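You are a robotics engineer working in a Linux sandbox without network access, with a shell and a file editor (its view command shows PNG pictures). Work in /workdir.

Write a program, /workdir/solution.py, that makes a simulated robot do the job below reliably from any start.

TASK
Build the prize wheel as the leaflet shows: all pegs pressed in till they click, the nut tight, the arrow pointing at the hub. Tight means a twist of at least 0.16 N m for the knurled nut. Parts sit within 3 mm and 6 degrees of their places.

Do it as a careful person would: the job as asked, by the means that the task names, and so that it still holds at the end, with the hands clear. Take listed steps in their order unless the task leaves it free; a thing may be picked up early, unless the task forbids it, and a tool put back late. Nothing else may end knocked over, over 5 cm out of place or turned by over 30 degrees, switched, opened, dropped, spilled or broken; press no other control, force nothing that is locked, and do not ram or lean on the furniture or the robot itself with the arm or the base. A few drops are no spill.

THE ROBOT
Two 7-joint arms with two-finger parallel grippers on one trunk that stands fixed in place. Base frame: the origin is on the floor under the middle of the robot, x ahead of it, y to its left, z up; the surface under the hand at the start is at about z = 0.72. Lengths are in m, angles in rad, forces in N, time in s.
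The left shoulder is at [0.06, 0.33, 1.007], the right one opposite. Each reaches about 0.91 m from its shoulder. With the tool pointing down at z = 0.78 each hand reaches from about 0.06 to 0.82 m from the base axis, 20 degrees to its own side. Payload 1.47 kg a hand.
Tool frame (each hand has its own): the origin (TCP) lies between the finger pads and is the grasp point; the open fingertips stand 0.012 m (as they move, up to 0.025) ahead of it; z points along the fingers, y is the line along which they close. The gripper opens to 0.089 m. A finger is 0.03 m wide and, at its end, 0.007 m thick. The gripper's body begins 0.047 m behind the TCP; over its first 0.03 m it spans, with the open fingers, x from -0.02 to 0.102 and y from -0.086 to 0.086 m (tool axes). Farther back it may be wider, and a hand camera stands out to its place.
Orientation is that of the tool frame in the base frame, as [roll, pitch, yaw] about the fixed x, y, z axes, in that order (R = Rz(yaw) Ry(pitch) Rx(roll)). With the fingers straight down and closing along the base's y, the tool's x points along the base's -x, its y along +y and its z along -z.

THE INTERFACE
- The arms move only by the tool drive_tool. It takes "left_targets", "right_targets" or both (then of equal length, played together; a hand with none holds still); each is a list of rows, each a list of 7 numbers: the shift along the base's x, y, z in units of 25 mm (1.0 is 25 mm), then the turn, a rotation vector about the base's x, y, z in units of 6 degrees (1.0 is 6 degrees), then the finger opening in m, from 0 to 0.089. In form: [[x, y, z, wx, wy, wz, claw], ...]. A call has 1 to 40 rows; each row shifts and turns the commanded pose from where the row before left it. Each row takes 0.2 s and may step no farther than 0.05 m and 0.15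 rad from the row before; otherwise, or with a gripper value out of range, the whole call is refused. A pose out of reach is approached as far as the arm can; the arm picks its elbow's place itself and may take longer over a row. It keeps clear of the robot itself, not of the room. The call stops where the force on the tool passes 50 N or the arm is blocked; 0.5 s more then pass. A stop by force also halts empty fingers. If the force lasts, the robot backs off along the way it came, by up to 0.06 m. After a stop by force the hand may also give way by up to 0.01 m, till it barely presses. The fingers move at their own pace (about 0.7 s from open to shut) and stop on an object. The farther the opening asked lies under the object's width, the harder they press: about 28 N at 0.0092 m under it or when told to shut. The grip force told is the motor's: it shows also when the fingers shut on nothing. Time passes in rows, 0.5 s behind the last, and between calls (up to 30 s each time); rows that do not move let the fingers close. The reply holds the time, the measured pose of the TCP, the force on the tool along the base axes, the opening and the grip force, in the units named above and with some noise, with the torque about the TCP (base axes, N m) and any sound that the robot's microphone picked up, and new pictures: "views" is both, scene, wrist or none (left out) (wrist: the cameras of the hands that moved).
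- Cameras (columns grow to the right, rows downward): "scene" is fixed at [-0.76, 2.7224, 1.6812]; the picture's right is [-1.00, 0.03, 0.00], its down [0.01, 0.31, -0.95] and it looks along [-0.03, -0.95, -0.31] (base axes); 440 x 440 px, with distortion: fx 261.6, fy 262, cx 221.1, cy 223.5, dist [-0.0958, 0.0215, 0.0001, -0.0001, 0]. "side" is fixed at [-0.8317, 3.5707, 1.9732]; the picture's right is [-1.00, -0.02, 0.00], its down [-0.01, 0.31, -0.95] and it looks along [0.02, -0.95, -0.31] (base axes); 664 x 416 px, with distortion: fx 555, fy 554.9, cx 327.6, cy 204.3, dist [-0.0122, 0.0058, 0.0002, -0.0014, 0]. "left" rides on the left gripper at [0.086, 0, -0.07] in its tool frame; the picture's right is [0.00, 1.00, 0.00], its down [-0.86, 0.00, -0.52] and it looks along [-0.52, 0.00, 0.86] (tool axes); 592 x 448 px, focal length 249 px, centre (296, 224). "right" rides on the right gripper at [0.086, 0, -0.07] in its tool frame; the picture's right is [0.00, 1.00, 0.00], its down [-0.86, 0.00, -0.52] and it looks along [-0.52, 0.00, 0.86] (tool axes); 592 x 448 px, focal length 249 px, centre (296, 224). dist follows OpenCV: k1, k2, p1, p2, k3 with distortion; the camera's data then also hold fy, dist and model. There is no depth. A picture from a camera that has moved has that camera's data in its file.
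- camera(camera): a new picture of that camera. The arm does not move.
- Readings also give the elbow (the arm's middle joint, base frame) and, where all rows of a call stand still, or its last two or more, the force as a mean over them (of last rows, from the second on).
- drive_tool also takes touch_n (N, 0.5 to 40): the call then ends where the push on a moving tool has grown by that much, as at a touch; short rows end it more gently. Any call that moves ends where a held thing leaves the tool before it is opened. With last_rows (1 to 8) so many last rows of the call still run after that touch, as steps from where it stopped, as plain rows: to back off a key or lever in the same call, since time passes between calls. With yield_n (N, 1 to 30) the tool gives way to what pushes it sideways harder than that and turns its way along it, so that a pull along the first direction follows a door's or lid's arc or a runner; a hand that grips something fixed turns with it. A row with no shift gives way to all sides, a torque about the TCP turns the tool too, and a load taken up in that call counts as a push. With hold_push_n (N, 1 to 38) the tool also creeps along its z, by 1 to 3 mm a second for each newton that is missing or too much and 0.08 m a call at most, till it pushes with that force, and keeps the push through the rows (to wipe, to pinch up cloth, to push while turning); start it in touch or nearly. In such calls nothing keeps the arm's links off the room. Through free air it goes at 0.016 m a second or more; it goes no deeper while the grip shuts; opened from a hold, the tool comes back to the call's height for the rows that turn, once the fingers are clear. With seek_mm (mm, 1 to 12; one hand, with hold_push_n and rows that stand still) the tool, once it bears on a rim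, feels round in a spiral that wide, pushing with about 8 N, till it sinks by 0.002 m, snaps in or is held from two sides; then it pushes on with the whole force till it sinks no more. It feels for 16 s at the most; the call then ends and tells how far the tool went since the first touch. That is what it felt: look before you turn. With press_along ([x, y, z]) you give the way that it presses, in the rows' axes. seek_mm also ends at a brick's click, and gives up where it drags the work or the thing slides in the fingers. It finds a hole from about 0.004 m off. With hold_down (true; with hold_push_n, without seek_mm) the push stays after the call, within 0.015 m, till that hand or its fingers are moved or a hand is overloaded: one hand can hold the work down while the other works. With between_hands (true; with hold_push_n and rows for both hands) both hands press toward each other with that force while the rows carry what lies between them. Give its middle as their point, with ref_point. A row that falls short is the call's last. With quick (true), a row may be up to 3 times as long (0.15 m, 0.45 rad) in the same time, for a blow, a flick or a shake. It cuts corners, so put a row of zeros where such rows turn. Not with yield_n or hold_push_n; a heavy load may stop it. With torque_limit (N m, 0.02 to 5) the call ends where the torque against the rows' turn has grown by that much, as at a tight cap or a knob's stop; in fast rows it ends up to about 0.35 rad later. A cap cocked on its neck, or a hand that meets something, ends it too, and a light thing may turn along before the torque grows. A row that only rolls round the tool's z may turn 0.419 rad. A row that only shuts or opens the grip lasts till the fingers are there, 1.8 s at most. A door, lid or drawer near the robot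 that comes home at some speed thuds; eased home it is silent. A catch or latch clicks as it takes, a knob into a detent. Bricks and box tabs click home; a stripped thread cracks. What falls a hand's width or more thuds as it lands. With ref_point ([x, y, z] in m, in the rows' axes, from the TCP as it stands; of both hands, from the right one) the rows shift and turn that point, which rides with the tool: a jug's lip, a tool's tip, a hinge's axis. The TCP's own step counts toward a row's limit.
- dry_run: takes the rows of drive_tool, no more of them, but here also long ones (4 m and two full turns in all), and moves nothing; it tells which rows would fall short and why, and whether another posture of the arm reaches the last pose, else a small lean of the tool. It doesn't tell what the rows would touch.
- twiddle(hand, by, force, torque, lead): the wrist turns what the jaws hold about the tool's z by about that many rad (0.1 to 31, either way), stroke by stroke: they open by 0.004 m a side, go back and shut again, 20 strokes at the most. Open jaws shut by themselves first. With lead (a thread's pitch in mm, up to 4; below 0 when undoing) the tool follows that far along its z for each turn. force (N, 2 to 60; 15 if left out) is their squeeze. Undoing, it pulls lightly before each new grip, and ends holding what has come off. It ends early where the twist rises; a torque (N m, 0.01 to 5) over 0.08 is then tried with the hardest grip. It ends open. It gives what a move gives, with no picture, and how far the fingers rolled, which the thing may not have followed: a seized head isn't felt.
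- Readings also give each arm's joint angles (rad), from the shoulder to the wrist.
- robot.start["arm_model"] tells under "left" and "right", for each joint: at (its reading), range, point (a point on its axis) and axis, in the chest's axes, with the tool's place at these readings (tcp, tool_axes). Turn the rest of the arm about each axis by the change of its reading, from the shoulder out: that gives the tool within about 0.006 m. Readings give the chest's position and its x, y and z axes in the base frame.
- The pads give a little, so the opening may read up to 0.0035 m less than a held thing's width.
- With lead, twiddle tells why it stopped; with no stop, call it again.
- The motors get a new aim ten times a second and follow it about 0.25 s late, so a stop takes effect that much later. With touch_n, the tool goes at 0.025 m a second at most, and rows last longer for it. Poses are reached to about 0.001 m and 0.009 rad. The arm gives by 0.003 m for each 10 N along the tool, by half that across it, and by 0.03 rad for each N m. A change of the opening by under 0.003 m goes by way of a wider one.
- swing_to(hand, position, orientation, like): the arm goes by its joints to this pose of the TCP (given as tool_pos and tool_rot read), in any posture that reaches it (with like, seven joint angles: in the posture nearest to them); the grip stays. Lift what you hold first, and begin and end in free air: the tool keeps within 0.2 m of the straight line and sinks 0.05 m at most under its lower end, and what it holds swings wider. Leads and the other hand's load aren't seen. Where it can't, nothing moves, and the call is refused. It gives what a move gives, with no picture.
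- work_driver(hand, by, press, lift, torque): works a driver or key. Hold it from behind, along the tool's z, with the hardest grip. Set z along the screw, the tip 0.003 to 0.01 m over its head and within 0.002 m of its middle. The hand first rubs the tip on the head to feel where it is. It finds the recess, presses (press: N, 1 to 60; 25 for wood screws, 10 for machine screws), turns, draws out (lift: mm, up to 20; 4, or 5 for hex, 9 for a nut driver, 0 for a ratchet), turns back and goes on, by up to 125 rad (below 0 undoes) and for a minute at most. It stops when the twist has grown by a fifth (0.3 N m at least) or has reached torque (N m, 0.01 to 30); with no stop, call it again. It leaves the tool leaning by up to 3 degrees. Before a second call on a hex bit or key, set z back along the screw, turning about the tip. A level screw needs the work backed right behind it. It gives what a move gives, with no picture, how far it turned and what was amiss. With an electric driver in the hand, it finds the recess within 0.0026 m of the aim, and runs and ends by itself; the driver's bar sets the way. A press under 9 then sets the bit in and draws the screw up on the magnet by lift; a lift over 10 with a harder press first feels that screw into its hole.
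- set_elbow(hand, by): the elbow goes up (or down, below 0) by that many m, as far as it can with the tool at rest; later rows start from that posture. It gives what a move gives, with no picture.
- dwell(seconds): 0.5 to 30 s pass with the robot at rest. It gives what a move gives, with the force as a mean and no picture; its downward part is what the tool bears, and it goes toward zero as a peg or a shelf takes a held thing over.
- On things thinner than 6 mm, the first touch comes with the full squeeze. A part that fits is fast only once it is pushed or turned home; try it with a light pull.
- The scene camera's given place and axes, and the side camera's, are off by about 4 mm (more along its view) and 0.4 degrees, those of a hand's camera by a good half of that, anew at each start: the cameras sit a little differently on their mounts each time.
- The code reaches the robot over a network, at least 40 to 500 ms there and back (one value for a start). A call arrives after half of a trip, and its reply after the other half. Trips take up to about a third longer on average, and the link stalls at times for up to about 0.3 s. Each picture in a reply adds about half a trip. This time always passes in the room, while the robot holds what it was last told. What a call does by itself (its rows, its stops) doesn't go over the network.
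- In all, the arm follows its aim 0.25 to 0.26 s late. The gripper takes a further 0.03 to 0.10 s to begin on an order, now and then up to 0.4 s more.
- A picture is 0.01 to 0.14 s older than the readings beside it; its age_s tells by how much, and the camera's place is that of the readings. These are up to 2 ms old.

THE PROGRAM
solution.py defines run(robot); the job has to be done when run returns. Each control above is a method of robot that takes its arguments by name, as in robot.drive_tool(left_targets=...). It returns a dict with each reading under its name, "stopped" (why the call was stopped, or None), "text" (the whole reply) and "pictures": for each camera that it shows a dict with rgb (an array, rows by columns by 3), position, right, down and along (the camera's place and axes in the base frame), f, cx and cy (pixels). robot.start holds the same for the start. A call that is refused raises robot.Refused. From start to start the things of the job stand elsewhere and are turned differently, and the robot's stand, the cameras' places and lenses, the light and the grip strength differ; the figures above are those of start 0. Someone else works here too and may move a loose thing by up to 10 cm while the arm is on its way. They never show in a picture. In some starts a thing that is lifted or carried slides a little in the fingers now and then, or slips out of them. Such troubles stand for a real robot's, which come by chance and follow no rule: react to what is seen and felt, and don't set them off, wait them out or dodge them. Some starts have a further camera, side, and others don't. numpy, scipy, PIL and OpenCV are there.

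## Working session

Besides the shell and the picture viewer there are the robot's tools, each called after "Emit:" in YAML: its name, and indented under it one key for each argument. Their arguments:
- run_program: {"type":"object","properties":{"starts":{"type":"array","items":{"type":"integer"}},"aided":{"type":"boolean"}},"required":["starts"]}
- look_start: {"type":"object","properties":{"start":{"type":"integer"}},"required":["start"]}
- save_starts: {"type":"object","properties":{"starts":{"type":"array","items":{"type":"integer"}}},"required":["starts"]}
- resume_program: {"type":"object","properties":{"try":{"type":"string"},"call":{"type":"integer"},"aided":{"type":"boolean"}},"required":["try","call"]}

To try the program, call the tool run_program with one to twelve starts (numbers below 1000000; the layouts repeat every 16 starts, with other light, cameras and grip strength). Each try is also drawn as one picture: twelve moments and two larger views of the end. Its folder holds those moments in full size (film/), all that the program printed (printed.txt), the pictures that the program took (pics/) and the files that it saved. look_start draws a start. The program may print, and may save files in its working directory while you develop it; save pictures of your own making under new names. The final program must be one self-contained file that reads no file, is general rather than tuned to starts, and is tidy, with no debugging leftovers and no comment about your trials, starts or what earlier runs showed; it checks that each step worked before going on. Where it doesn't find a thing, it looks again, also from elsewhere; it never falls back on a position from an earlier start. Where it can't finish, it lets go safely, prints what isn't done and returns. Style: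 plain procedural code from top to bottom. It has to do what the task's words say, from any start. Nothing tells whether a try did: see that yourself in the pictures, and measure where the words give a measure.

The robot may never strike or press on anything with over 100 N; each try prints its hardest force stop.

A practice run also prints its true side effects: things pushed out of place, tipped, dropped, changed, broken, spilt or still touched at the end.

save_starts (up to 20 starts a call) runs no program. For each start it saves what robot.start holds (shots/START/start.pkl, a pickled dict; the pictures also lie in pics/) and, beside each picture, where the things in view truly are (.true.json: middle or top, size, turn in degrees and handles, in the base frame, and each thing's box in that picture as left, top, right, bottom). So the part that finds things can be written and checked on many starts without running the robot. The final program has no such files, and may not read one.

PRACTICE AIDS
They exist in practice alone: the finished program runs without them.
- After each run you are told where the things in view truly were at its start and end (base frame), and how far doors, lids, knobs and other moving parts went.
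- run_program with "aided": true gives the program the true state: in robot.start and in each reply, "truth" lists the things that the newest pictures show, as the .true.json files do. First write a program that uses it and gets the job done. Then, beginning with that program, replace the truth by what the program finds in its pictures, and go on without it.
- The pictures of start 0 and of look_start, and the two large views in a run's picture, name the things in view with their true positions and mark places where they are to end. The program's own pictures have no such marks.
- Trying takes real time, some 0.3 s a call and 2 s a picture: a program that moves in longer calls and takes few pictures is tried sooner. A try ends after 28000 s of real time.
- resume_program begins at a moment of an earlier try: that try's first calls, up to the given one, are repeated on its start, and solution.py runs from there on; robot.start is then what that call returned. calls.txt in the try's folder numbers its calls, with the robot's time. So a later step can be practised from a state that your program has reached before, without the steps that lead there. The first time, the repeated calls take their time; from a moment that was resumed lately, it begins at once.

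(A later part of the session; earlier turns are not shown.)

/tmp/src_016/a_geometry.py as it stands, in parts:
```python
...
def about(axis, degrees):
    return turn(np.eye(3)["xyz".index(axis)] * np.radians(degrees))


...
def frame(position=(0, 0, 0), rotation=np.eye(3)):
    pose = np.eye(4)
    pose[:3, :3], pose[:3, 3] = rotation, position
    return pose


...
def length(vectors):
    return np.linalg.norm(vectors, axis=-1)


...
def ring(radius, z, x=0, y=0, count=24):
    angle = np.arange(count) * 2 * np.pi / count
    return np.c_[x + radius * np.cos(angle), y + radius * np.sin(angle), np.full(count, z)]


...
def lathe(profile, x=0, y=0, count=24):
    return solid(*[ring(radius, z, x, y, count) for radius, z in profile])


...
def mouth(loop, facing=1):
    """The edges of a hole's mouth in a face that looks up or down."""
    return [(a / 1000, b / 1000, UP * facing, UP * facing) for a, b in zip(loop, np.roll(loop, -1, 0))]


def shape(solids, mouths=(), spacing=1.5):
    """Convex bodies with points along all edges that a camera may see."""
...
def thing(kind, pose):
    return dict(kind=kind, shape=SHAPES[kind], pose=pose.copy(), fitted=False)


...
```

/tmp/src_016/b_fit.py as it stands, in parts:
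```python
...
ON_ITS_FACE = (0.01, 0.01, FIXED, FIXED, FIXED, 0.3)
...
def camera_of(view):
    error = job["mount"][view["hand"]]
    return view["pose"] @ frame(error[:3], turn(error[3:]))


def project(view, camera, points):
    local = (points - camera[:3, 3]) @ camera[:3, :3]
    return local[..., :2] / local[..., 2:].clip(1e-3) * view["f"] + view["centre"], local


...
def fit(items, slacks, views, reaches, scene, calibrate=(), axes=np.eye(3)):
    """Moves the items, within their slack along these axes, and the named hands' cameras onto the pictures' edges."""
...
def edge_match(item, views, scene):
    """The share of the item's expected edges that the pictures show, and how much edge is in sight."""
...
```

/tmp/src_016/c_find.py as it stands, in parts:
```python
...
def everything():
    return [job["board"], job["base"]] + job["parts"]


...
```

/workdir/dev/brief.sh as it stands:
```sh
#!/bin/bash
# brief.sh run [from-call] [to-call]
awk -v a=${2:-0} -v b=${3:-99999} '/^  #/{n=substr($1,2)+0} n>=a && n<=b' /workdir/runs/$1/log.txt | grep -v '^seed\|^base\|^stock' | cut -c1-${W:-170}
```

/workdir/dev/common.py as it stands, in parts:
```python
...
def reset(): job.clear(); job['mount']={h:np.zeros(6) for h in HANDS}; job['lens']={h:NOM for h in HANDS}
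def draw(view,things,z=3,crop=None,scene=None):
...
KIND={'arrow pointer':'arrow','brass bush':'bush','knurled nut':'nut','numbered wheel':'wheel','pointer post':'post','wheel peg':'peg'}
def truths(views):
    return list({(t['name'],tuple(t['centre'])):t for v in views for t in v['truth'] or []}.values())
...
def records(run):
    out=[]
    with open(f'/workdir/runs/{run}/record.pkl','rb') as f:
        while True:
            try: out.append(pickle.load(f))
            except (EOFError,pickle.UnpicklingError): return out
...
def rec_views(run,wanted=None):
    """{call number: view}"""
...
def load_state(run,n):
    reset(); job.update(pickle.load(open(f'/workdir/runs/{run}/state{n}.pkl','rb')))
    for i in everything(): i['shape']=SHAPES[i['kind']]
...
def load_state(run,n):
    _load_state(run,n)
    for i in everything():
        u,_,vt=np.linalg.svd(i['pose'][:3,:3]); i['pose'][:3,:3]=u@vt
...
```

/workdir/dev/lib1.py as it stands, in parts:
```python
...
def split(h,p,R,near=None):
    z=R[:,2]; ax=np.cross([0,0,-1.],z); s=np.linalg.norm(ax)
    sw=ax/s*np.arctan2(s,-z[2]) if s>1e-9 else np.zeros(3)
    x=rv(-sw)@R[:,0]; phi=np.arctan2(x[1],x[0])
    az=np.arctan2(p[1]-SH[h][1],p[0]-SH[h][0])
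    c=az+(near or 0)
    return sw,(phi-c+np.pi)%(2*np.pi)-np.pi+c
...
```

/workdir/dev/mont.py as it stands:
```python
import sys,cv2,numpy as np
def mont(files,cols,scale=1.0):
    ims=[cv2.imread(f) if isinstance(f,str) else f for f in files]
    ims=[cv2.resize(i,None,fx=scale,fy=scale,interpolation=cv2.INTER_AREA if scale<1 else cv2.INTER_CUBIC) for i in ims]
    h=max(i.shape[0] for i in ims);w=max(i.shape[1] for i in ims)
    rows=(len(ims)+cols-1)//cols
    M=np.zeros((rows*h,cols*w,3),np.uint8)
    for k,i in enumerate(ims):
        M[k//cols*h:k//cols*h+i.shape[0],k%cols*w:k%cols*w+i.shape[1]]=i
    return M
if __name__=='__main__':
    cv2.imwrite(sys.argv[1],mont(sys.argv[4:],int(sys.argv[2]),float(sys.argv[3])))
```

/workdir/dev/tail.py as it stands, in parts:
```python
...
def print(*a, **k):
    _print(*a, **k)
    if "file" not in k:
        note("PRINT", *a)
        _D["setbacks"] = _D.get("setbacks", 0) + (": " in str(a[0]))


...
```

```bash
cd /workdir/runs && grep -B4 'PRINT Setback: the fingers are empty' 01[0-5]_*/log.txt | grep 'drive\|gripped\|plan' | grep -B1 --no-group-separator 'stopped' | sed 's/log.txt-//' | cut -c1-260 | tail -44; cat ../dev/common.py
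```

```text
013_start7/gripped wheel 0.0356 27.7 [-0.3  0.1 18.7]
013_start7/  #64 144.1 drive l 18  [0.529  0.1961 0.8628] [-179.8    3.3  -32.8] F [0.0, -0.8, 0.9] g 0.0232 0.0 {'stopped': 'stopped in row 9 (left hand): the held thing left the tool; the commanded pose is now the measured one', 'stopped in row 9 (left hand)
013_start7/gripped peg 0.0129 27.6 [ 1.1 -0.5 19.9]
013_start7/  #196 384.7 drive r 15  [ 0.6338 -0.0231  0.8564] [-179.8    0.3   45.2] F [-0.1, 1.4, -0.4] g 0.0003 22.5 {'stopped': 'stopped in row 12 (right hand): the held thing left the tool; the commanded pose is now the measured one', 'stopped in row 12 (r
014_start5/gripped bush 0.0263 27.9 [ 0.2 -0.2 20.1]
014_start5/  #28 72.6 drive l 11  [0.6335 0.2084 0.8509] [-179.6    0.  -103.4] F [0.9, -3.5, 0.6] g 0.015 0.1 {'stopped': 'stopped in row 9 (left hand): the held thing left the tool; the commanded pose is now the measured one', 'stopped in row 9 (left hand)':
014_start5/gripped bush 0.026 28.0 [-0.7  0.8 19.1]
014_start5/  #42 92.4 drive l 11  [0.6611 0.235  0.8523] [179.7  -0.2  75.6] F [0.3, -1.3, 0.4] g 0.0148 0.0 {'stopped': 'stopped in row 8 (left hand): the held thing left the tool; the commanded pose is now the measured one', 'stopped in row 8 (left hand)': '
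014_start5/gripped wheel 0.0334 26.7 [ 0.8 -0.1 18.5]
014_start5/  #86 160.3 drive l 17  [0.5    0.3985 0.8638] [-179.7    3.8   -8.5] F [0.5, -0.8, 0.0] g 0.0232 0.0 {'stopped': 'stopped in row 7 (left hand): the held thing left the tool; the commanded pose is now the measured one', 'stopped in row 7 (left hand)
014_start7/gripped arrow 0.0221 28.0 [ 0.2  0.3 20.7]
014_start7/  #559 831.4 drive r 30  [ 0.566  -0.2166  0.8479] [-179.8   -0.1   45.4] F [-0.4, 1.8, -0.8] g 0.0099 0.0 {'stopped': 'stopped in row 12 (right hand): the held thing left the tool; the commanded pose is now the measured one', 'stopped in row 12 (ri
014_start7/gripped arrow 0.022 27.6 [-0.3 -0.9 20.9]
014_start7/  #588 887.5 drive r 14  [0.6523 0.0235 0.8692] [179.6  -3.9  -5.9] F [2.1, -2.6, 0.8] g 0.0106 0.1 {'stopped': 'stopped in row 14 (right hand): the held thing left the tool; the commanded pose is now the measured one', 'heard': 'thud', 'stopped in 
014_start8/gripped bush 0.0276 20.0 [ 0.4 -0.7 19.8]
014_start8/  #27 76.3 drive l 12  [0.7107 0.1933 0.8518] [-179.8    4.  -141.5] F [-0.7, -0.6, -0.7] g 0.0146 0.2 {'stopped': 'stopped in row 8 (left hand): the held thing left the tool; the commanded pose is now the measured one', 'stopped in row 8 (left hand
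015_start25/gripped peg 0.0128 27.5 [ 0.1 -0.3 20.3]
015_start25/  #238 413.6 drive l 17  [0.5954 0.0836 0.8599] [-179.9    0.1   13. ] F [1.9, 3.4, -0.4] g 0.0 22.8 {'stopped': 'stopped in row 14 (left hand): the held thing left the tool; the commanded pose is now the measured one', 'stopped in row 14 (left han
015_start27/gripped peg 0.0126 27.7 [ 0.7  0.3 20.2]
015_start27/  #146 269.5 drive r 12  [ 0.6492 -0.0215  0.8577] [-179.8    0.    57.7] F [-0.5, 1.3, 0.2] g 0.0 21.1 {'stopped': 'stopped in row 8 (right hand): the held thing left the tool; the commanded pose is now the measured one', 'stopped in row 8 (right 
015_start8/gripped bush 0.028 20.2 [-0.1 -0.9 20.1]
015_start8/  #28 70.7 drive l 12  [0.7432 0.2012 0.8535] [ 179.9    4.2 -150.5] F [0.3, -1.9, 2.3] g 0.0149 0.1 {'stopped': 'stopped in row 7 (left hand): the held thing left the tool; the commanded pose is now the measured one', 'stopped in row 7 (left hand)'
import sys,glob,pickle,json,time,numpy as np,cv2
sys.path.insert(0,'/workdir/dev')
from mont import mont
np.set_printoptions(precision=4,suppress=True,linewidth=170)
for _f in sorted(glob.glob('/workdir/src/*.py')): exec(compile(open(_f).read(),_f,'exec'),globals())
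def load(run):
    return pickle.load(open(f'/workdir/runs/{run}/pics.pkl','rb'))
SURV=[f'008_start{s}' for s in(4,5,7,11,12,18,38,42)]
def views_of(pics):
    return [dict(make_view(P,P['hand'],frame(*P['tool']),P['gap']),name=P['name'],rgb=P['rgb'],truth=P.get('truth')) for P in pics]
NOM=frame((0.0856, 0, -0.0704), about('y', -31.13) @ about('z', 90))
def reset(): job.clear(); job['mount']={h:np.zeros(6) for h in HANDS}; job['lens']={h:NOM for h in HANDS}
def draw(view,things,z=3,crop=None,scene=None):
    im=cv2.resize(np.clip(view['image'],0,255).astype(np.uint8)[:,:,::-1] if 'rgb' not in view else view['rgb'][:,:,::-1],None,fx=z,fy=z,interpolation=cv2.INTER_CUBIC)
    C=camera_of(view)
    for t in things:
        o=outline(t,view,C,things if scene is None else scene)
        for u in o['pixels']: cv2.circle(im,tuple(((u+.5)*z*8-4).round().astype(int)),5,(0,255,0),-1,cv2.LINE_8,3)
    if crop is not None:
        c=(project(view,C,np.array([crop[0]],float))[0][0]+.5)*z; r=int(crop[1]*z)
        im=cv2.getRectSubPix(im,(2*r,2*r),(float(c[0]),float(c[1])))
    return im
KIND={'arrow pointer':'arrow','brass bush':'bush','knurled nut':'nut','numbered wheel':'wheel','pointer post':'post','wheel peg':'peg'}
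def truths(views):
    return list({(t['name'],tuple(t['centre'])):t for v in views for t in v['truth'] or []}.values())
def from_truth(t):
    k=KIND.get(t['name'])
    if not k: return None
    R=about('z',t['yaw']-90 if k=='arrow' else t['yaw'] if k=='wheel' else 0)
    it=thing(k,frame((0,0,0),R)); it['pose'][:3,3]=np.array(t['centre'])-R@it['shape']['middle']; it['tilt']=t['tilt']; return it
def silhouette(it,v):
    m=np.zeros(v['image'].shape[:2],np.uint8); C=camera_of(v)
    for b in it['shape']['solids']:
        px,loc=project(v,C,carry(it['pose'],b['corners']))
        if loc[:,2].min()<0.02: continue
        cv2.fillConvexPoly(m,cv2.convexHull((px*8).round().astype(np.int32)),1,cv2.LINE_8,3)
    return m
def records(run):
    out=[]
    with open(f'/workdir/runs/{run}/record.pkl','rb') as f:
        while True:
            try: out.append(pickle.load(f))
            except (EOFError,pickle.UnpicklingError): return out
def unslim(r):
    return r if not isinstance(r,dict) else dict(r,pictures={k:dict(p,rgb=cv2.imdecode(p['rgb'],1)) for k,p in r['pictures'].items()})
def rec_views(run,wanted=None):
    """{call number: view}"""
    V={}; n=-1; last=None
    if "mount" not in job: reset()
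    for name,a,r in records(run):
        if not isinstance(r,dict): continue
        n+=1
        if name!='camera': last=r; continue
        if wanted is None or n in wanted:
            h=a['camera']; P=unslim(r)['pictures'][h]
            V[n]=dict(make_view(P,h,frame(last[h+'_tool_pos'],Rotation.from_euler('xyz',last[h+'_tool_rot']).as_matrix()),last[h+'_finger_gap']),rgb=P['rgb'],truth=r.get('truth'),name=n)
    return V
def load_state(run,n):
    reset(); job.update(pickle.load(open(f'/workdir/runs/{run}/state{n}.pkl','rb')))
    for i in everything(): i['shape']=SHAPES[i['kind']]
_load_state=load_state
def load_state(run,n):
    _load_state(run,n)
    for i in everything():
        u,_,vt=np.linalg.svd(i['pose'][:3,:3]); i['pose'][:3,:3]=u@vt
_ls2=load_state
def load_state(run,n):
    _ls2(run,n); job.setdefault('room',0.006)
    R=[r for r in records(run) if isinstance(r[2],dict)]
    job['reply']=[r[2] for r in R[:n+1] if r[0]!='camera'][-1]
```

```bash
cd /workdir && cat > dev/dropstat.py <<'EOF'
from common import *
import os,re
for d in sorted(glob.glob('/workdir/runs/01[3-9]_*')+glob.glob('/workdir/runs/02*')):
    run=os.path.basename(d)
    if len(sys.argv)>1 and not any(run.startswith(a) for a in sys.argv[1:]): continue
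    if not os.path.exists(d+'/log.txt'): continue
    L=open(d+'/log.txt').read().split('\n')
    ev=[]
    for i,l in enumerate(L):
        if 'fingers are empty' in l:
            prev=[x for x in L[:i] if x.startswith('  #')]
            n=int(prev[-1].split()[0][1:]); kind=[x for x in L[:i] if x.startswith('gripped')][-1].split()[1]
            forced=any('FORCED' in x for x in L[i-4:i])
            ev.append((n,kind,forced))
    if not ev: continue
    R=[r for r in records(run) if isinstance(r[2],dict)]
    for n,kind,forced in ev:
        name=[k for k,v in KIND.items() if v==kind][0]
        h='left' if 'left_targets' in R[n][1] else 'right'
        p=np.array(R[n][2][h+'_tool_pos'])
        before=[t['centre'] for r in R[max(0,n-40):n] for t in r[2].get('truth') or [] if t['name']==name]
        after={}
        for r in R[n+1:n+24]:
            if r[0]=='drive_tool' and 'touch_n' in r[1]: break
            for t in r[2].get('truth') or []:
                if t['name']==name and (kind!='peg' or (not any(length(np.array(t['centre'])-b)<0.004 for b in before) and not(t['tilt']<4 and t['centre'][2]>0.78))): after[tuple(t['centre'])]=t['tilt']
        base=[t['centre'] for t in R[0][2].get('truth') or [] if 'board' in t['name']]
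        print(run,n,kind,'forced' if forced else 'REAL','board',base and base[0][:2],'at',p.round(3),'->',list(after.items())[-1:])
EOF
dev/py dropstat.py
```

```text
013_start7 28 bush REAL board [0.61, -0.01] at [ 0.565 -0.011  0.852] -> [((0.582, -0.071, 0.758), 180)]
013_start7 64 wheel REAL board [0.61, -0.01] at [0.529 0.196 0.863] -> [((0.522, 0.255, 0.748), 0)]
013_start7 196 peg REAL board [0.61, -0.01] at [ 0.634 -0.023  0.856] -> [((0.611, -0.214, 0.738), 90)]
014_start5 28 bush REAL board [0.61, 0.14] at [0.634 0.208 0.851] -> [((0.695, 0.273, 0.738), 0)]
014_start5 42 bush REAL board [0.61, 0.14] at [0.661 0.235 0.852] -> [((0.747, 0.246, 0.738), 0)]
014_start5 86 wheel REAL board [0.61, 0.14] at [0.5   0.398 0.864] -> [((0.497, 0.404, 0.748), 0)]
014_start7 559 arrow REAL board [0.61, -0.01] at [ 0.566 -0.217  0.848] -> [((0.612, -0.335, 0.739), 0)]
014_start7 588 arrow REAL board [0.61, -0.01] at [0.652 0.024 0.869] -> [((0.525, 0.154, 0.739), 0)]
014_start8 27 bush REAL board [0.61, 0.14] at [0.711 0.193 0.852] -> [((0.762, 0.19, 0.738), 0)]
015_start25 238 peg REAL board [0.61, 0.04] at [0.595 0.084 0.86 ] -> [((0.522, -0.081, 0.739), 90)]
015_start27 146 peg REAL board [0.66, 0.09] at [ 0.649 -0.022  0.858] -> []
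015_start8 28 bush REAL board [0.61, 0.14] at [0.743 0.201 0.854] -> [((0.752, 0.214, 0.738), 0)]
017_start112 451 post forced board [0.61, 0.09] at [0.642 0.026 0.863] -> [((0.595, -0.04, 0.769), 0)]
017_start112 526 arrow forced board [0.61, 0.09] at [ 0.69  -0.206  0.873] -> [((0.655, -0.313, 0.733), 90)]
017_start113 53 wheel forced board [0.61, 0.04] at [0.55  0.235 0.864] -> [((0.549, 0.273, 0.748), 0)]
017_start113 88 nut forced board [0.61, 0.04] at [ 0.557 -0.035  0.853] -> [((0.548, -0.124, 0.741), 18)]
017_start113 410 post forced board [0.61, 0.04] at [ 0.58  -0.114  0.866] -> [((0.534, -0.236, 0.741), 90)]
017_start114 48 wheel forced board [0.61, 0.09] at [0.559 0.126 0.864] -> [((0.539, 0.224, 0.763), 9)]
017_start114 80 nut forced board [0.61, 0.09] at [0.563 0.089 0.852] -> [((0.576, 0.042, 0.781), 0)]
017_start114 246 peg forced board [0.61, 0.09] at [0.515 0.006 0.862] -> []
017_start114 312 peg REAL board [0.61, 0.09] at [ 0.491 -0.017  0.858] -> [((0.462, -0.027, 0.739), 90)]
017_start114 352 peg forced board [0.61, 0.09] at [0.509 0.14  0.828] -> [((0.326, 0.157, 0.007), 90)]
017_start115 64 nut forced board [0.61, 0.04] at [ 0.534 -0.209  0.852] -> [((0.529, -0.244, 0.739), 0)]
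017_start115 238 peg forced board [0.61, 0.04] at [ 0.525 -0.095  0.856] -> []
017_start115 283 peg forced board [0.61, 0.04] at [0.49  0.04  0.827] -> [((0.518, 0.069, 0.781), 90)]
017_start117 220 peg forced board [0.61, 0.14] at [ 0.584 -0.015  0.864] -> []
017_start117 391 post forced board [0.61, 0.14] at [0.688 0.14  0.865] -> [((0.641, 0.041, 0.761), 90)]
017_start117 446 arrow forced board [0.61, 0.14] at [ 0.587 -0.163  0.779] -> [((0.626, -0.163, 0.739), 0)]
017_start118 194 peg forced board [0.61, -0.06] at [ 0.594 -0.168  0.861] -> []
017_start118 210 peg forced board [0.61, -0.06] at [ 0.624 -0.108  0.855] -> []
017_start118 557 arrow forced board [0.61, -0.06] at [ 0.652 -0.239  0.867] -> [((0.616, -0.305, 0.739), 0)]
017_start121 51 wheel forced board [0.61, 0.04] at [0.541 0.304 0.862] -> [((0.578, 0.252, 0.748), 0)]
017_start121 118 nut forced board [0.61, 0.04] at [ 0.558 -0.039  0.852] -> [((0.553, -0.139, 0.739), 0)]
017_start121 325 peg forced board [0.61, 0.04] at [0.565 0.115 0.845] -> []
017_start121 472 post forced board [0.61, 0.04] at [ 0.601 -0.084  0.865] -> [((0.545, -0.228, 0.741), 90)]
017_start121 650 arrow forced board [0.61, 0.04] at [ 0.691 -0.052  0.869] -> [((0.675, -0.134, 0.739), 0)]
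017_start123 83 nut forced board [0.66, 0.09] at [ 0.614 -0.048  0.851] -> [((0.616, -0.125, 0.741), 17)]
017_start123 188 peg forced board [0.66, 0.09] at [ 0.558 -0.1    0.865] -> []
017_start123 228 peg forced board [0.66, 0.09] at [ 0.644 -0.03   0.858] -> []
017_start123 462 post forced board [0.66, 0.09] at [0.673 0.002 0.863] -> [((0.59, -0.045, 0.741), 90)]
017_start124 28 bush forced board [0.61, 0.14] at [0.657 0.249 0.854] -> [((0.707, 0.378, 0.738), 0)]
017_start124 81 wheel REAL board [0.61, 0.14] at [0.513 0.402 0.866] -> [((0.511, 0.421, 0.748), 0)]
017_start124 118 nut forced board [0.61, 0.14] at [ 0.566 -0.06   0.852] -> [((0.572, -0.139, 0.739), 0)]
017_start124 333 peg forced board [0.61, 0.14] at [0.509 0.192 0.826] -> [((0.223, 0.19, 0.007), 90)]
017_start124 459 peg REAL board [0.61, 0.14] at [0.455 0.015 0.858] -> []
017_start126 85 nut forced board [0.61, 0.04] at [0.562 0.041 0.85 ] -> [((0.562, -0.096, 0.739), 180)]
017_start127 47 wheel forced board [0.61, 0.04] at [0.564 0.039 0.862] -> [((0.558, 0.127, 0.786), 27)]
017_start99 51 wheel forced board [0.61, 0.04] at [0.526 0.272 0.863] -> [((0.527, 0.275, 0.748), 0)]
017_start99 240 peg forced board [0.61, 0.04] at [ 0.473 -0.11   0.864] -> []
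017_start99 360 peg forced board [0.61, 0.04] at [ 0.414 -0.163  0.861] -> []
```

```bash
cd /workdir && W=200 dev/brief.sh 017_start113 410 470 | grep -v 'quick\|^miss\|^wheel\|camera' | sed 's/peg \[[^;]*;//g' | head -70; grep '^seed post' runs/017_start113/log.txt | sed -n 2,40p
```

```text
  #410 592.6 drive l 1  [ 0.5796 -0.114   0.8663] [179.9  -3.8 -89.8] F [1.1, 0.4, 0.0] g 0.0059 0.0 
PRINT Setback: the fingers are empty
in seat post []
===== post call 419 cpu 77
plan post right cost 7.14 to [0.475 0.19  0.732] 0 lean 30 pitch 60
      truth: post [ 0.534 -0.236  0.741] T90 y78.0 err[-0.8 12.3  0.6]
hover post 0.57 [ 0.07  2.05 -0.08]
  #422 613.7 drive r 1  [ 0.5318 -0.1971  0.7835] [179.9  30.4  93.5] F [0.0, -0.1, -0.2] g 0.0305 0.0 
  #423 615.3 drive r 5 {'touch_n': 4} [ 0.5306 -0.1976  0.7629] [179.4  30.6  93.8] F [0.4, -1.0, 0.5] g 0.0305 0.0 
  #424 616.3 drive r 1  [ 0.5306 -0.1977  0.763 ] [179.4  30.6  93.8] F [-0.5, -1.0, -0.3] g 0.0177 28.1 
gripped post 0.0177 28.1 [ 0.5  0.9 19.5]
  #425 623.9 drive r 33  [0.4556 0.2    0.8076] [179.5 -59.9 -29.6] F [-0.1, -0.7, -1.1] g 0.0177 27.4 
      truth: HELD post [0.475 0.189 0.769] T179 y-29.0 err[-0.6  0.2 14.7]
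in hand post 0.31 [-0.05 -0.    0.07 -0.    0.23 -0.17]
in hand post 0.33 [-0.27  0.01  0.33  0.03  0.42 -0.1 ]
  #427 625.0 drive r 1  [0.4572 0.2019 0.807 ] [179.6 -59.9 -30.4] F [-2.1, -1.5, 12.0] g 0.0177 27.5 
  #428 626.1 drive r 1  [0.4579 0.2027 0.8063] [-179.6  -60.1  -30.9] F [-3.7, -2.5, 20.9] g 0.0177 28.3 
  #429 626.9 drive r 1  [0.4581 0.2019 0.8026] [-179.3  -60.3  -31.2] F [-2.7, -1.7, 22.2] g 0.0177 27.6 
  #430 627.7 drive r 1  [0.4581 0.2019 0.8003] [-179.5  -59.8  -30.9] F [-1.0, -1.1, 23.1] g 0.0177 27.8 
  #431 628.5 drive r 1  [0.4579 0.2017 0.7974] [-179.1  -59.4  -31.1] F [-1.2, 0.1, 21.9] g 0.0177 27.4 
  #432 629.3 drive r 1  [0.4574 0.2018 0.7967] [-179.4  -59.1  -30.6] F [1.2, 0.6, 22.7] g 0.0177 28.2 
  #433 630.6 drive r 3  [0.4573 0.2018 0.7967] [-179.4  -59.1  -30.5] F [1.2, 0.2, 22.2] g 0.0177 27.2 
  #434 632.6 drive r 8 {'touch_n': 2} [0.4569 0.2016 0.7929] [-179.5  -58.9  -30.5] F [0.4, -0.9, -0.6] g 0.0177 27.9 {'stopped': "stopped in row 7 (right hand): the force on the tool changed by as mu
  #435 633.6 drive r 1  [0.4565 0.202  0.793 ] [-179.4  -58.9  -30.5] F [-0.4, -0.9, 0.0] g 0.03 0.0 
  #436 635.5 drive r 6  [0.4572 0.2021 0.8616] [-179.4  -58.8  -30.5] F [0.7, 0.1, 0.0] g 0.03 0.0 
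===== post call 436 cpu 79
plan post left cost 0.5 to seat 0 lean 0 pitch 0
hover post 0.31 [ 0.76 -1.51  0.  ]
PRINT Setback: the post isn't where it was
in seat post []
in seat post []
in seat post []
seed post [ 0.49  -0.24   0.769] 0.73 [ 0.4898 -0.2401  0.769 ] 0
seed post [ 0.532 -0.206  0.741] 0.72 [ 0.5332 -0.2237  0.7416] 90
seed post [0.476 0.192 0.769] 0.38 [0.4767 0.1906 0.7809] 0
seed post [0.476 0.192 0.741] 0.38 [0.4767 0.1906 0.7809] 0
seed post [0.474 0.182 0.769] 0.38 [0.4766 0.1906 0.7806] 1
seed post [0.484 0.186 0.769] 0.38 [0.4767 0.1906 0.7808] 0
seed post [0.466 0.19  0.769] 0.38 [0.4767 0.1906 0.7809] 0
seed post [0.482 0.2   0.769] 0.38 [0.4767 0.1906 0.7809] 0
seed post [0.472 0.202 0.769] 0.38 [0.4767 0.1906 0.7809] 0
seed post [ 0.648 -0.01   0.761] 0.22 [0.6319 0.0093 0.771 ] 68
seed post [0.484 0.186 0.741] 0.38 [0.4767 0.1906 0.7808] 0
seed post [0.474 0.182 0.741] 0.38 [0.4766 0.1906 0.7806] 1
seed post [0.466 0.19  0.741] 0.38 [0.4767 0.1906 0.7809] 0
seed post [0.484 0.198 0.741] 0.38 [0.4767 0.1906 0.7808] 0
seed post [ 0.656 -0.004  0.761] 0.28 [0.634  0.0134 0.7741] 67
seed post [0.474 0.202 0.741] 0.38 [0.4767 0.1906 0.7808] 0
seed post [0.464 0.18  0.769] 0.38 [0.4767 0.1906 0.7809] 0
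seed post [0.776 0.192 0.769] 0.26 [0.7971 0.1803 0.7516] 52
seed post [ 0.644 -0.02   0.761] 0.24 [ 0.6268 -0.0024  0.7739] 69
seed post [0.396 0.038 0.757] 0.13 [0.3818 0.0287 0.737 ] 113
seed post [0.492 0.192 0.769] 0.38 [0.4767 0.1906 0.7809] 0
seed post [0.774 0.182 0.769] 0.25 [0.7957 0.182  0.7507] 51
seed post [0.494 0.076 0.783] 0.23 [0.504  0.0618 0.7986] 69
seed post [0.482 0.176 0.769] 0.38 [0.4767 0.1906 0.7809] 0
seed post [0.476 0.192 0.769] 0.38 [0.4768 0.1907 0.781 ] 0
seed post [0.476 0.192 0.741] 0.38 [0.4768 0.1907 0.781 ] 0
seed post [0.474 0.182 0.769] 0.38 [0.4767 0.1907 0.7808] 1
seed post [0.484 0.186 0.769] 0.38 [0.4768 0.1907 0.781 ] 0
seed post [0.466 0.19  0.769] 0.38 [0.4768 0.1907 0.781 ] 0
seed post [0.482 0.2   0.769] 0.38 [0.4768 0.1907 0.781 ] 0
seed post [0.472 0.202 0.769] 0.38 [0.4768 0.1907 0.781 ] 0
seed post [ 0.648 -0.01   0.761] 0.25 [0.6293 0.0021 0.7737] 107
seed post [0.484 0.186 0.741] 0.38 [0.4768 0.1907 0.781 ] 0
seed post [0.474 0.182 0.741] 0.38 [0.4767 0.1907 0.7808] 1
seed post [0.484 0.198 0.741] 0.38 [0.4767 0.1907 0.7809] 0
seed post [0.466 0.194 0.741] 0.38 [0.4768 0.1907 0.781 ] 0
seed post [ 0.656 -0.004  0.761] 0.23 [0.6333 0.0106 0.7727] 115
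seed post [0.474 0.202 0.741] 0.38 [0.4768 0.1907 0.781 ] 0
seed post [0.397 0.524 0.729] 0.23 [0.3786 0.5209 0.7525] 40
```

```bash
cd /workdir && cat > dev/story.sh <<'EOF'
#!/bin/bash
# story.sh run from to pattern-of-kind
W=900 /workdir/dev/brief.sh $1 $2 $3 | grep -v 'quick\|^miss\|^wheel\|camera\|^in seat\|^press\|^stroke' | awk -v k="$4" '/truth:/{n=split($0,a,/truth: |; /); s=""; for(i=2;i<=n;i++) if (index(a[i],k)) s=s a[i] "; "; if (s!="" && s!=last) print "   T:",s; last=s; next} /^  #/{if (!ALL && $0 !~ /stopped/) next} {print}' ALL=${ALL:-0} | cut -c1-${CW:-170}
EOF
chmod +x dev/story.sh; dev/story.sh 017_start123 462 520 post | head -24; echo; dev/story.sh 017_start121 472 560 post | head -24; echo;  dev/story.sh 017_start126 85 200 nut | head -60
```

```text
PRINT Setback: the fingers are empty
===== post call 470 cpu 69
pinch post right 1.47 0.018 0.006 lean 0
   T: post [ 0.59  -0.045  0.741] T90 y-109.0 err[11.  -4.5  0.1]; 
hover post 0.71 [ 0.02  0.08 -0.03]
gripped post 0.0178 20.1 [ 0.1 -0.2 19.8]
  #480 661.6 drive r 40 {'touch_n': 2.5} [ 0.6473 -0.2081  0.7657] [-179.7   -0.3  -19.1] F [-0.1, 0.3, 0.9] g 0.0178 19.4 {'stopped': "stopped in row 9 (right hand): the
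===== post call 490 cpu 76
plan post right cost 9.53 to [0.595 0.24  0.732] 0 lean 30 pitch 60
   T: post [ 0.614 -0.196  0.741] T90 y-109.0 err[11.  -4.1  0.5]; 
hover post 0.56 [ 0.61 -0.17 -0.09]
gripped post 0.018 20.0 [-0.2 -0.5 19.9]
   T: HELD post [0.594 0.24  0.769] T180 y-90.0 err[-0.1  0.4 12.8]; 
in hand post 0.35 [-0.18  0.04  0.02  0.01  0.13 -0.02]
in hand post 0.4 [-0.85  0.03  0.57  0.05  0.07  0.  ]
===== post call 509 cpu 78
plan post left cost 1.27 to seat 0 lean 4 pitch 4
   T: post [0.55  0.24  0.741] T90 y-90.0 err[44.5 -0.3 28. ]; 
hover post 0.06 [ 1.56 -1.17  0.  ]
PRINT Setback: the post isn't where it was
===== post call 520 cpu 81
plan post right cost 8.19 to [0.595 0.24  0.732] 0 lean 40 pitch 50

PRINT Setback: the fingers are empty
===== post call 480 cpu 99
plan post right cost 7.14 to [0.476 0.19  0.732] 0 lean 49 pitch 40
   T: post [ 0.545 -0.228  0.741] T90 y164.0 err[-4.1 11.   0.4]; 
hover post 0.79 [-0.3   0.7  -0.02]
gripped post 0.018 21.0 [ 0.1 -0.9 20.5]
   T: HELD post [0.475 0.188 0.77 ] T179 y-30.0 err[-0.1 -0.4 12.5]; 
in hand post 0.46 [-0.1   0.05  0.16 -0.03 -0.17  0.17]
in hand post 0.67 [-1.93  0.15  1.67 -0.22 -4.47  0.12]
===== post call 502 cpu 101
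plan post left cost 0.55 to seat 0 lean 0 pitch 0
   T: post [0.45  0.149 0.741] T90 y-30.0 err[25.5 40.8 28. ]; 
hover post 0.18 [-0.33 -0.95 -0.  ]
PRINT Setback: the post isn't where it was
===== post call 513 cpu 105
plan post left cost 7.41 to [0.546 0.19  0.732] 0 lean 40 pitch 50
hover post 0.9 [ 0.29  0.51 -0.02]
gripped post 0.018 21.1 [-0.3 -0.  19.9]
   T: HELD post [0.544 0.188 0.784] T4 y120.0 err[ 1.4  1.  -0.4]; 
in hand post 0.61 [ 0.11  0.01 -0.04 -0.   -0.02  0.01]
in hand post 0.61 [-4.4   0.14  3.7  -0.02 -8.94 -0.05]
  #524 939.9 drive l 8 {'touch_n': 2} [0.5642 0.2005 0.8059] [179.8  49.7  30. ] F [0.9, 0.3, 0.6] g 0.018 21.5 {'stopped': "stopped in row 5 (left hand): the force on th
===== post call 526 cpu 107
plan post left cost 0.3 to seat 0 lean 0 pitch 0

PRINT Setback: the fingers are empty
===== nut call 93 cpu 44
plan nut left cost 4.15 to seat 0 lean 0 pitch 0
hover nut 0.29 [ 0.6   0.03 -0.  ]
gripped nut 0.0287 27.6 [-0.1  0.1 19.6]
   T: HELD nut [0.564 0.04  0.832] T180 y60.0 err[ 0.5 -0.8  0.1]; 
in hand nut 0.31 [ 0.02  0.05 -0.03 -0.    0.    0.  ]
in hand nut 0.54 [  0.14  -0.05  -1.87  -0.03 -10.73  -0.03]
seat [0.5648 0.0396 0.8126] [-0.12 -0.1  -0.  ]
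   T: HELD nut [0.564 0.039 0.831] T169 y59.0 err[ 0.4 -0.7  1.6]; 
in hand nut 0.38 [-0.12 -0.04 -0.1   0.    0.08  0.01]
in hand nut 0.31 [-0.32  0.25  1.78  0.08  3.74  0.  ]
seat [0.5649 0.0396 0.8126] [-0.06  0.02  0.  ]
plunge depth 7.2 [0.2 0.1]
   T: HELD nut [0.565 0.041 0.83 ] T180 y60.0 err[ 0.8 -0.8  1.5]; 
in hand nut 0.28 [-0.05  0.11  0.01  0.01 -0.17  0.01]
in hand nut 0.46 [-0.09  0.08  0.27 -0.01 -5.4  -0.01]
seat [0.565  0.0397 0.8126] [-0.    0.02  0.  ]
plunge depth 0.3 [-1.2  0.9]
  #120 213.7 drive l 3 {'hold_push_n': 6, 'seek_mm': 2.5, 'press_along': [0, 0, -1]} [0.5613 0.0433 0.8255] [-179.5  -16.2  -44.7] F [-0.2, 0.6, 1.1] g 0.0287 28.2 {'stop
seek depth 12.7 [-0.3  0.3]
   T: HELD nut [0.566 0.04  0.832] T178 y60.0 err[ 0.4 -0.1 -0. ]; 
in hand nut 0.31 [ 0.22 -0.02  0.08 -0.   -0.22 -0.01]
in hand nut 0.36 [-0.05 -0.14  2.43 -0.08  3.09 -0.  ]
seat [0.565  0.0399 0.8126] [-0.  0. -0.]
plunge depth 5.7 [-0.6  0.8]
   T: HELD nut [0.563 0.041 0.832] T177 y60.0 err[ 1.  -0.4  1. ]; 
in hand nut 0.33 [ 0.24 -0.09  0.07 -0.   -0.13  0.  ]
in hand nut 0.4 [-0.22 -0.06  2.22 -0.09  3.44 -0.02]
seat [0.5652 0.0396 0.8126] [-0.01  0.04  0.  ]
plunge depth 6.2 [-0.4  0.1]
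   T: HELD nut [0.564 0.041 0.831] T177 y60.0 err[ 0.6 -0.7  0.5]; 
in hand nut 0.36 [ 0.02 -0.16 -0.02  0.01 -0.17  0.01]
in hand nut 0.39 [-0.13  0.04  1.86 -0.02  4.24 -0.01]
seat [0.5647 0.0397 0.8126] [-0.08  0.11  0.  ]
plunge depth 6.3 [-1.4  1. ]
   T: HELD nut [0.564 0.04  0.832] T178 y60.0 err[ 0.7 -0.5  0.4]; 
in hand nut 0.33 [ 0.02 -0.02 -0.02  0.   -0.14 -0.  ]
in hand nut 0.39 [-0.42 -0.13  1.86 -0.01  3.13 -0.  ]
seat [0.5641 0.0399 0.8126] [-0.04  0.04  0.  ]
plunge depth 6.2 [-0.5 -0.2]
   T: HELD nut [0.562 0.04  0.833] T178 y60.0 err[ 1.6 -0.3  0.2]; 
in hand nut 0.36 [-0.03  0.01 -0.05  0.01 -0.14  0.01]
in hand nut 0.44 [ 0.1   0.09  1.6  -0.05  4.75 -0.01]
seat [0.5641 0.04   0.8126] [-0.12  0.11  0.  ]
plunge depth 5.6 [-1.2  1.6]
   T: HELD nut [0.562 0.041 0.83 ] T178 y60.0 err[ 0.7 -1.   0.7]; 
in hand nut 0.32 [-0.03  0.03 -0.04  0.   -0.14 -0.  ]
in hand nut 0.37 [-0.28  0.03  1.9  -0.07  3.95 -0.03]
seat [0.5633 0.0404 0.8126] [-0.04  0.04  0.  ]
plunge depth 5.9 [-0.9 -0.5]
   T: HELD nut [0.563 0.041 0.832] T179 y60.0 err[ 0.7 -0.8  1. ]; 
in hand nut 0.35 [ 0.03 -0.03 -0.03  0.   -0.05 -0.  ]
in hand nut 0.36 [-0.41 -0.    2.07 -0.05  4.31 -0.  ]
seat [0.5633 0.0405 0.8126] [-0.03  0.03  0.  ]
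plunge depth 6.1 [-0.1  0.2]
PRINT Setback: the nut won't go home
```

```bash
cd /workdir && cat > dev/v1.py <<'EOF'
from common import *
def crop(v,p,r=45,z=4):
    px=project(v,camera_of(v),np.array([p],float))[0][0]
    im=cv2.getRectSubPix(v['rgb'][:,:,::-1].copy(),(2*r,2*r),(float(px[0]),float(px[1])))
    return cv2.resize(im,(360,360),interpolation=cv2.INTER_CUBIC)
ims=[]
for run,name,rng in (('017_start126','knurled nut',range(86,112)),('017_start121','knurled nut',range(119,150)),('013_start7','brass bush',range(29,55))):
    reset(); V=rec_views(run,set(rng)); row=[]
    for n,v in V.items():
        for t in v['truth'] or []:
            if t['name']==name:
                d=length(np.array(t['centre'])-v['pose'][:3,3]); print(run,n,t['tilt'],t.get('size'),round(d,3))
                row.append(crop(v,t['centre'],int(8/d)))
    row=row[2:4]+row[4:6]
    ims.append(np.hstack((row+[row[0]*0]*4)[:4]))
cv2.imwrite('/tmp/v1.png',np.vstack(ims))
EOF
dev/py v1.py
```

```text
017_start126 87 180 [0.03, 0.03, 0.014] 0.266
017_start126 89 180 [0.03, 0.03, 0.014] 0.328
017_start126 91 180 [0.03, 0.03, 0.014] 0.366
017_start126 93 180 [0.03, 0.03, 0.014] 0.357
017_start126 96 180 [0.03, 0.03, 0.014] 0.151
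017_start126 102 180 [0.03, 0.03, 0.014] 0.127
017_start126 104 169 [0.03, 0.03, 0.014] 0.127
017_start121 120 0 [0.03, 0.03, 0.014] 0.273
017_start121 122 0 [0.03, 0.03, 0.014] 0.314
017_start121 124 0 [0.03, 0.03, 0.014] 0.344
017_start121 126 0 [0.03, 0.03, 0.014] 0.343
017_start121 129 0 [0.03, 0.03, 0.014] 0.154
017_start121 140 0 [0.03, 0.03, 0.014] 0.314
017_start121 142 0 [0.03, 0.03, 0.014] 0.304
017_start121 144 0 [0.03, 0.03, 0.014] 0.303
017_start121 146 0 [0.03, 0.03, 0.014] 0.314
017_start121 148 0 [0.03, 0.03, 0.014] 0.152
013_start7 30 180 [0.028, 0.028, 0.012] 0.338
013_start7 32 180 [0.028, 0.028, 0.012] 0.292
013_start7 34 180 [0.028, 0.028, 0.012] 0.274
013_start7 36 180 [0.028, 0.028, 0.012] 0.304
013_start7 38 180 [0.028, 0.028, 0.012] 0.152
013_start7 43 179 [0.028, 0.028, 0.012] 0.124
```

View /tmp/v1.png

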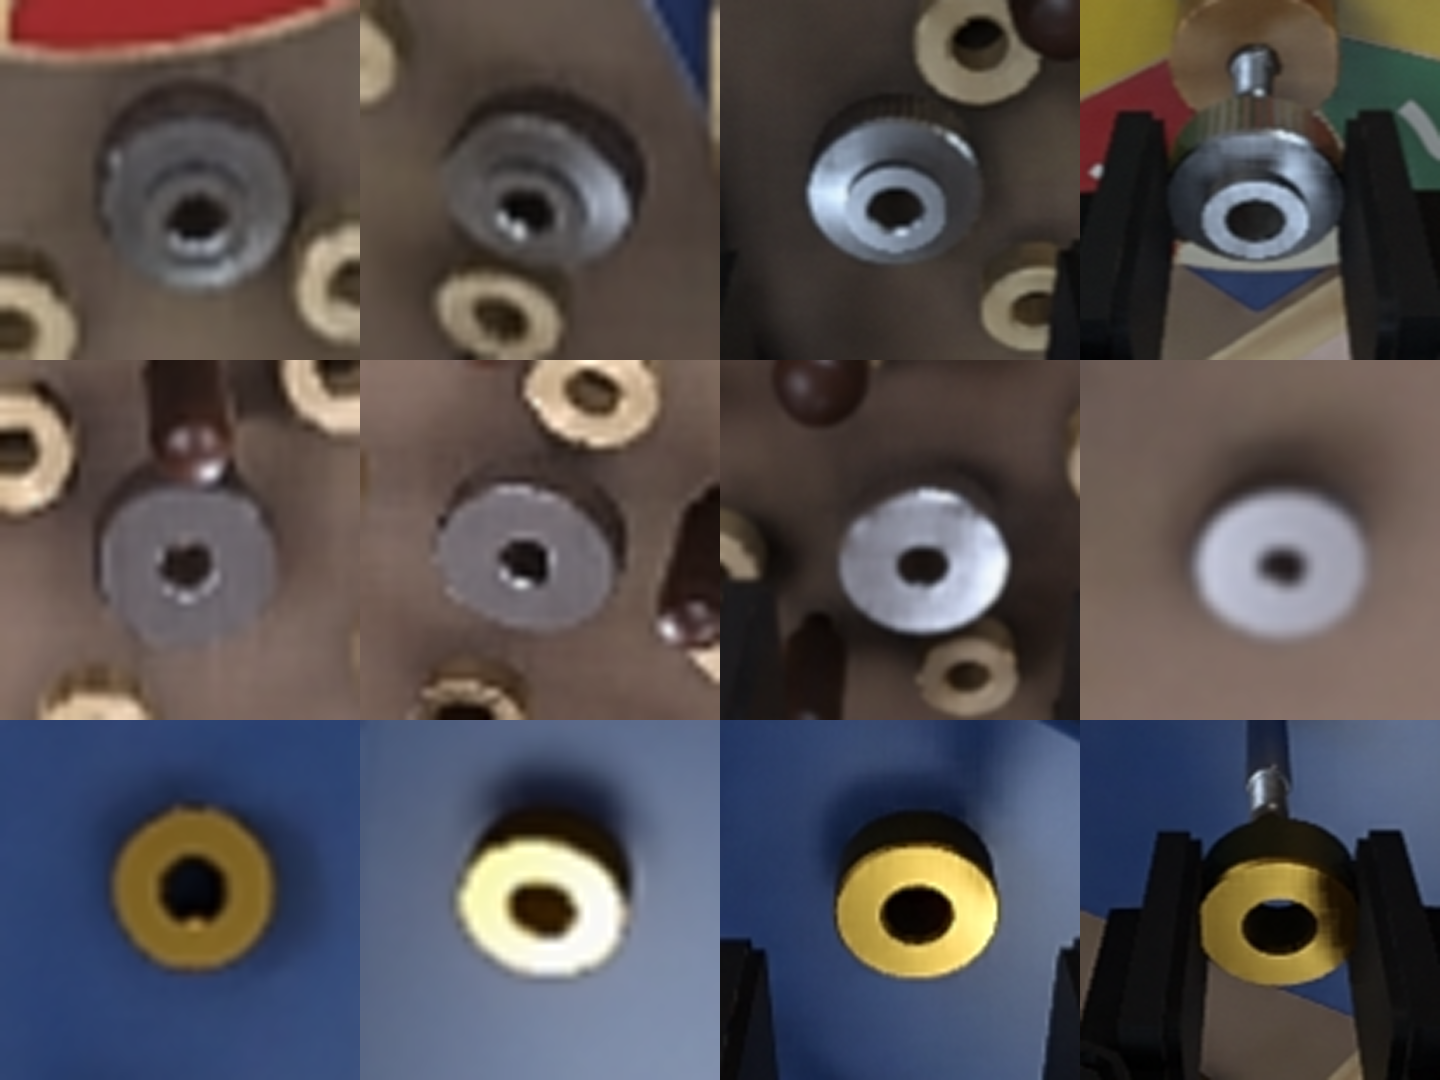

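```bash
cd /workdir && cat > dev/v2.py <<'EOF'
from common import *
load_state('017_start126',93); V=rec_views('017_start126',{87,89,91,93,96}); views=list(V.values())
t=[t for t in truths(views) if t['name']=='knurled nut'][0]; print(t)
scene=[i for i in everything() if i['kind']!='nut']
def nut(rb,z1,z2,bore,R=14.7,ch=0):
    return shape([lathe([(rb,z1),(R,z2),(R,7)],count=32),lathe([(rb,-7),(rb,z1)],count=32)],[mouth(ring(4.3,7)),mouth(ring(bore,-7),-1)])
def score(p):
    it=thing('nut',frame(t['centre'],about('x',180))); it['shape']=nut(*p)
    fit([it],[ON_ITS_FACE],views,(3,2,2),scene); return edge_match(it,views,scene)[0],it
p=[8.5,-4,-2,4.6,14.7]
for rnd in range(3):
    for k in range(5):
        c=[]
        for d in (-1,-.5,-.25,0,.25,.5,1):
            q=list(p); q[k]+=d
            if q[1]<q[2]: c.append((score(q)[0],q))
        s,p=max(c)
    print(round(s,3),p)
it=score(p)[1]
cv2.imwrite('/tmp/v2.png',np.hstack([cv2.resize(draw(v,[it],8,(t['centre'],int(6/length(v['pose'][:3,3]-t['centre'])))),(300,300)) for v in views]))
EOF
dev/py v2.py
```

```text
{'name': 'knurled nut', 'centre': [0.562, -0.096, 0.739], 'size': [0.03, 0.03, 0.014], 'yaw': 95.0, 'tilt': 180, 'foot_top_z': [0.732, 0.746]}
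0.702 [8.5, -3.75, -2.5, 4.6, 14.7]
0.702 [8.5, -3.75, -2.5, 4.6, 14.7]
0.702 [8.5, -3.75, -2.5, 4.6, 14.7]
```

View /tmp/v2.png

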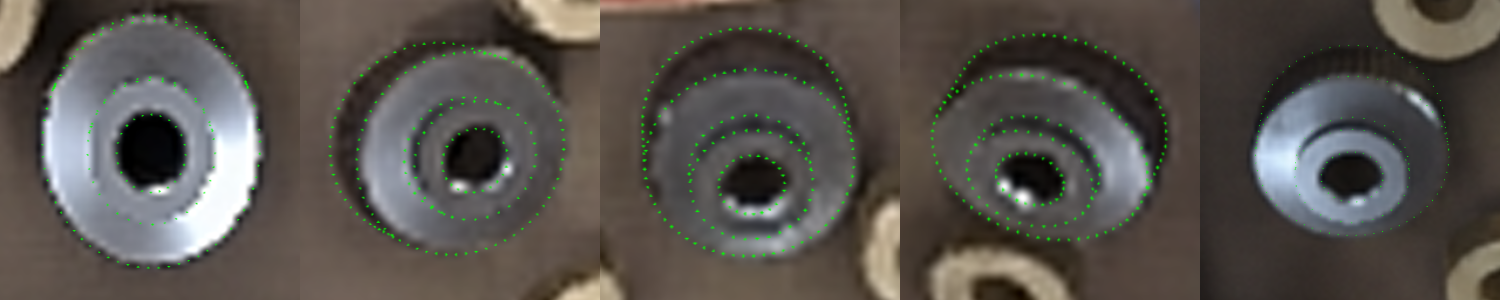

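```bash
cd /workdir && export CW=190; grep -n 'no way\|met something\|where it was' runs/017_start{118,112,121,124}/log.txt | cut -c6-90; grep -B12 'no way' runs/017_start118/log.txt | grep '^stock\|=====\|PRINT' | cut -c1-400; echo; n=$(grep -B8 -m1 'met something' runs/017_start112/log.txt | grep ===== | awk '{print $4}'); ALL=0 dev/story.sh 017_start112 $n $((n+40)) arrow | head -20; echo; dev/story.sh 017_start121 51 75 wheel | head; echo; dev/story.sh 017_start124 28 50 bush | head; echo; dev/story.sh 017_start115 283 300 T90 | head
```

```text
017_start118/log.txt:675:PRINT Setback: no way to grasp the peg
017_start118/log.txt:717:PRINT Setback: no way to grasp the peg
017_start118/log.txt:880:PRINT Setback: no way to grasp the peg
017_start112/log.txt:944:PRINT Setback: the fingers met something beside the arrow
017_start112/log.txt:964:PRINT Setback: the fingers met something beside the arrow
017_start121/log.txt:138:PRINT Setback: the wheel isn't where it was
017_start121/log.txt:969:PRINT Setback: the post isn't where it was
017_start124/log.txt:92:PRINT Setback: the bush isn't where it was
PRINT peg fitted
===== peg call 341 cpu 72
PRINT Setback: no way to grasp the peg
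stock [] [('post', [0.4901, -0.3405, 0.769], 0), ('arrow', [0.6107, -0.3921, 0.739], 0), ('peg', [0.5503, -0.2102, 0.7389], 94), ('peg', [0.5313, -0.1741, 0.7381], 92)]
===== peg call 351 cpu 91
PRINT Setback: no way to grasp the peg
PRINT peg fitted
===== peg call 427 cpu 119
PRINT Setback: no way to grasp the peg

fitted post 0.73 [-0.  -0.3  0. ] [ 0.1  0.1 -0.8]
PRINT post fitted
===== arrow call 493 cpu 63
plan arrow right cost 6.43 to seat 0 lean 2 pitch 16
hover arrow 0.83 [-1.98  1.06  0.07]
  #498 719.7 drive r 6 {'touch_n': 4} [ 0.6951 -0.3171  0.7564] [179.5  -1.  -27.1] F [0.2, 0.5, 1.1] g 0.0333 0.1 {'stopped': "stopped in row 6 (right hand): the force on the tool changed b
PRINT Setback: the fingers met something beside the arrow
===== arrow call 506 cpu 66
plan arrow right cost 6.35 to seat 0 lean 2 pitch 16
hover arrow 0.82 [-0.51  0.49  0.03]
  #510 740.9 drive r 5 {'touch_n': 4} [ 0.6954 -0.3168  0.7569] [179.3  -1.1 -26.9] F [-0.2, -1.3, 1.0] g 0.0343 0.1 {'stopped': "stopped in row 5 (right hand): the force on the tool changed
PRINT Setback: the fingers met something beside the arrow
===== arrow call 518 cpu 69
plan arrow right cost 6.3 to seat 0 lean 3 pitch 16
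hover arrow 0.81 [ 0.56 -0.54 -0.04]
gripped arrow 0.022 28.0 [ 0.8 -1.6 19.8]
FORCED DROP arrow 6 18
PRINT Setback: the fingers are empty

PRINT Setback: the fingers are empty
===== wheel call 59 cpu 41
plan wheel left cost 0.31 to seat 0 lean 0 pitch 0
   T: wheel [0.578 0.252 0.748] T0 y13.0 err[-40.2  72.4  -0. ]; 
hover wheel 0.05 [-0.06 -0.51 -0.  ]
PRINT Setback: the wheel isn't where it was
===== wheel call 69 cpu 45
plan wheel left cost 0.17 to seat 0 lean 0 pitch 0
hover wheel 0.57 [ 0.22 -0.39 -0.  ]
gripped wheel 0.0355 21.1 [ 0.2 -0.4 20.5]

PRINT Setback: the fingers are empty
===== bush call 36 cpu 38
plan bush left cost 0.87 to seat 0 lean 0 pitch 0
   T: bush [0.707 0.378 0.738] T0 y104.0 err[  8.3 -67.1  -0. ]; 
hover bush 0.01 [ 0.08 -0.25  0.  ]
PRINT Setback: the bush isn't where it was
===== bush call 46 cpu 41
plan bush left cost 0.88 to seat 0 lean 0 pitch 0
hover bush 0.67 [ 0.17 -0.58  0.  ]

PRINT Setback: the fingers are empty
   T: peg [0.518 0.069 0.781] T90 y-178.0 err[ -6.5 -82.9   2.6]; 
   T: peg [0.518 0.069 0.781] T90 y-178.0 err[ -8.3 -81.    2.6]; 
```

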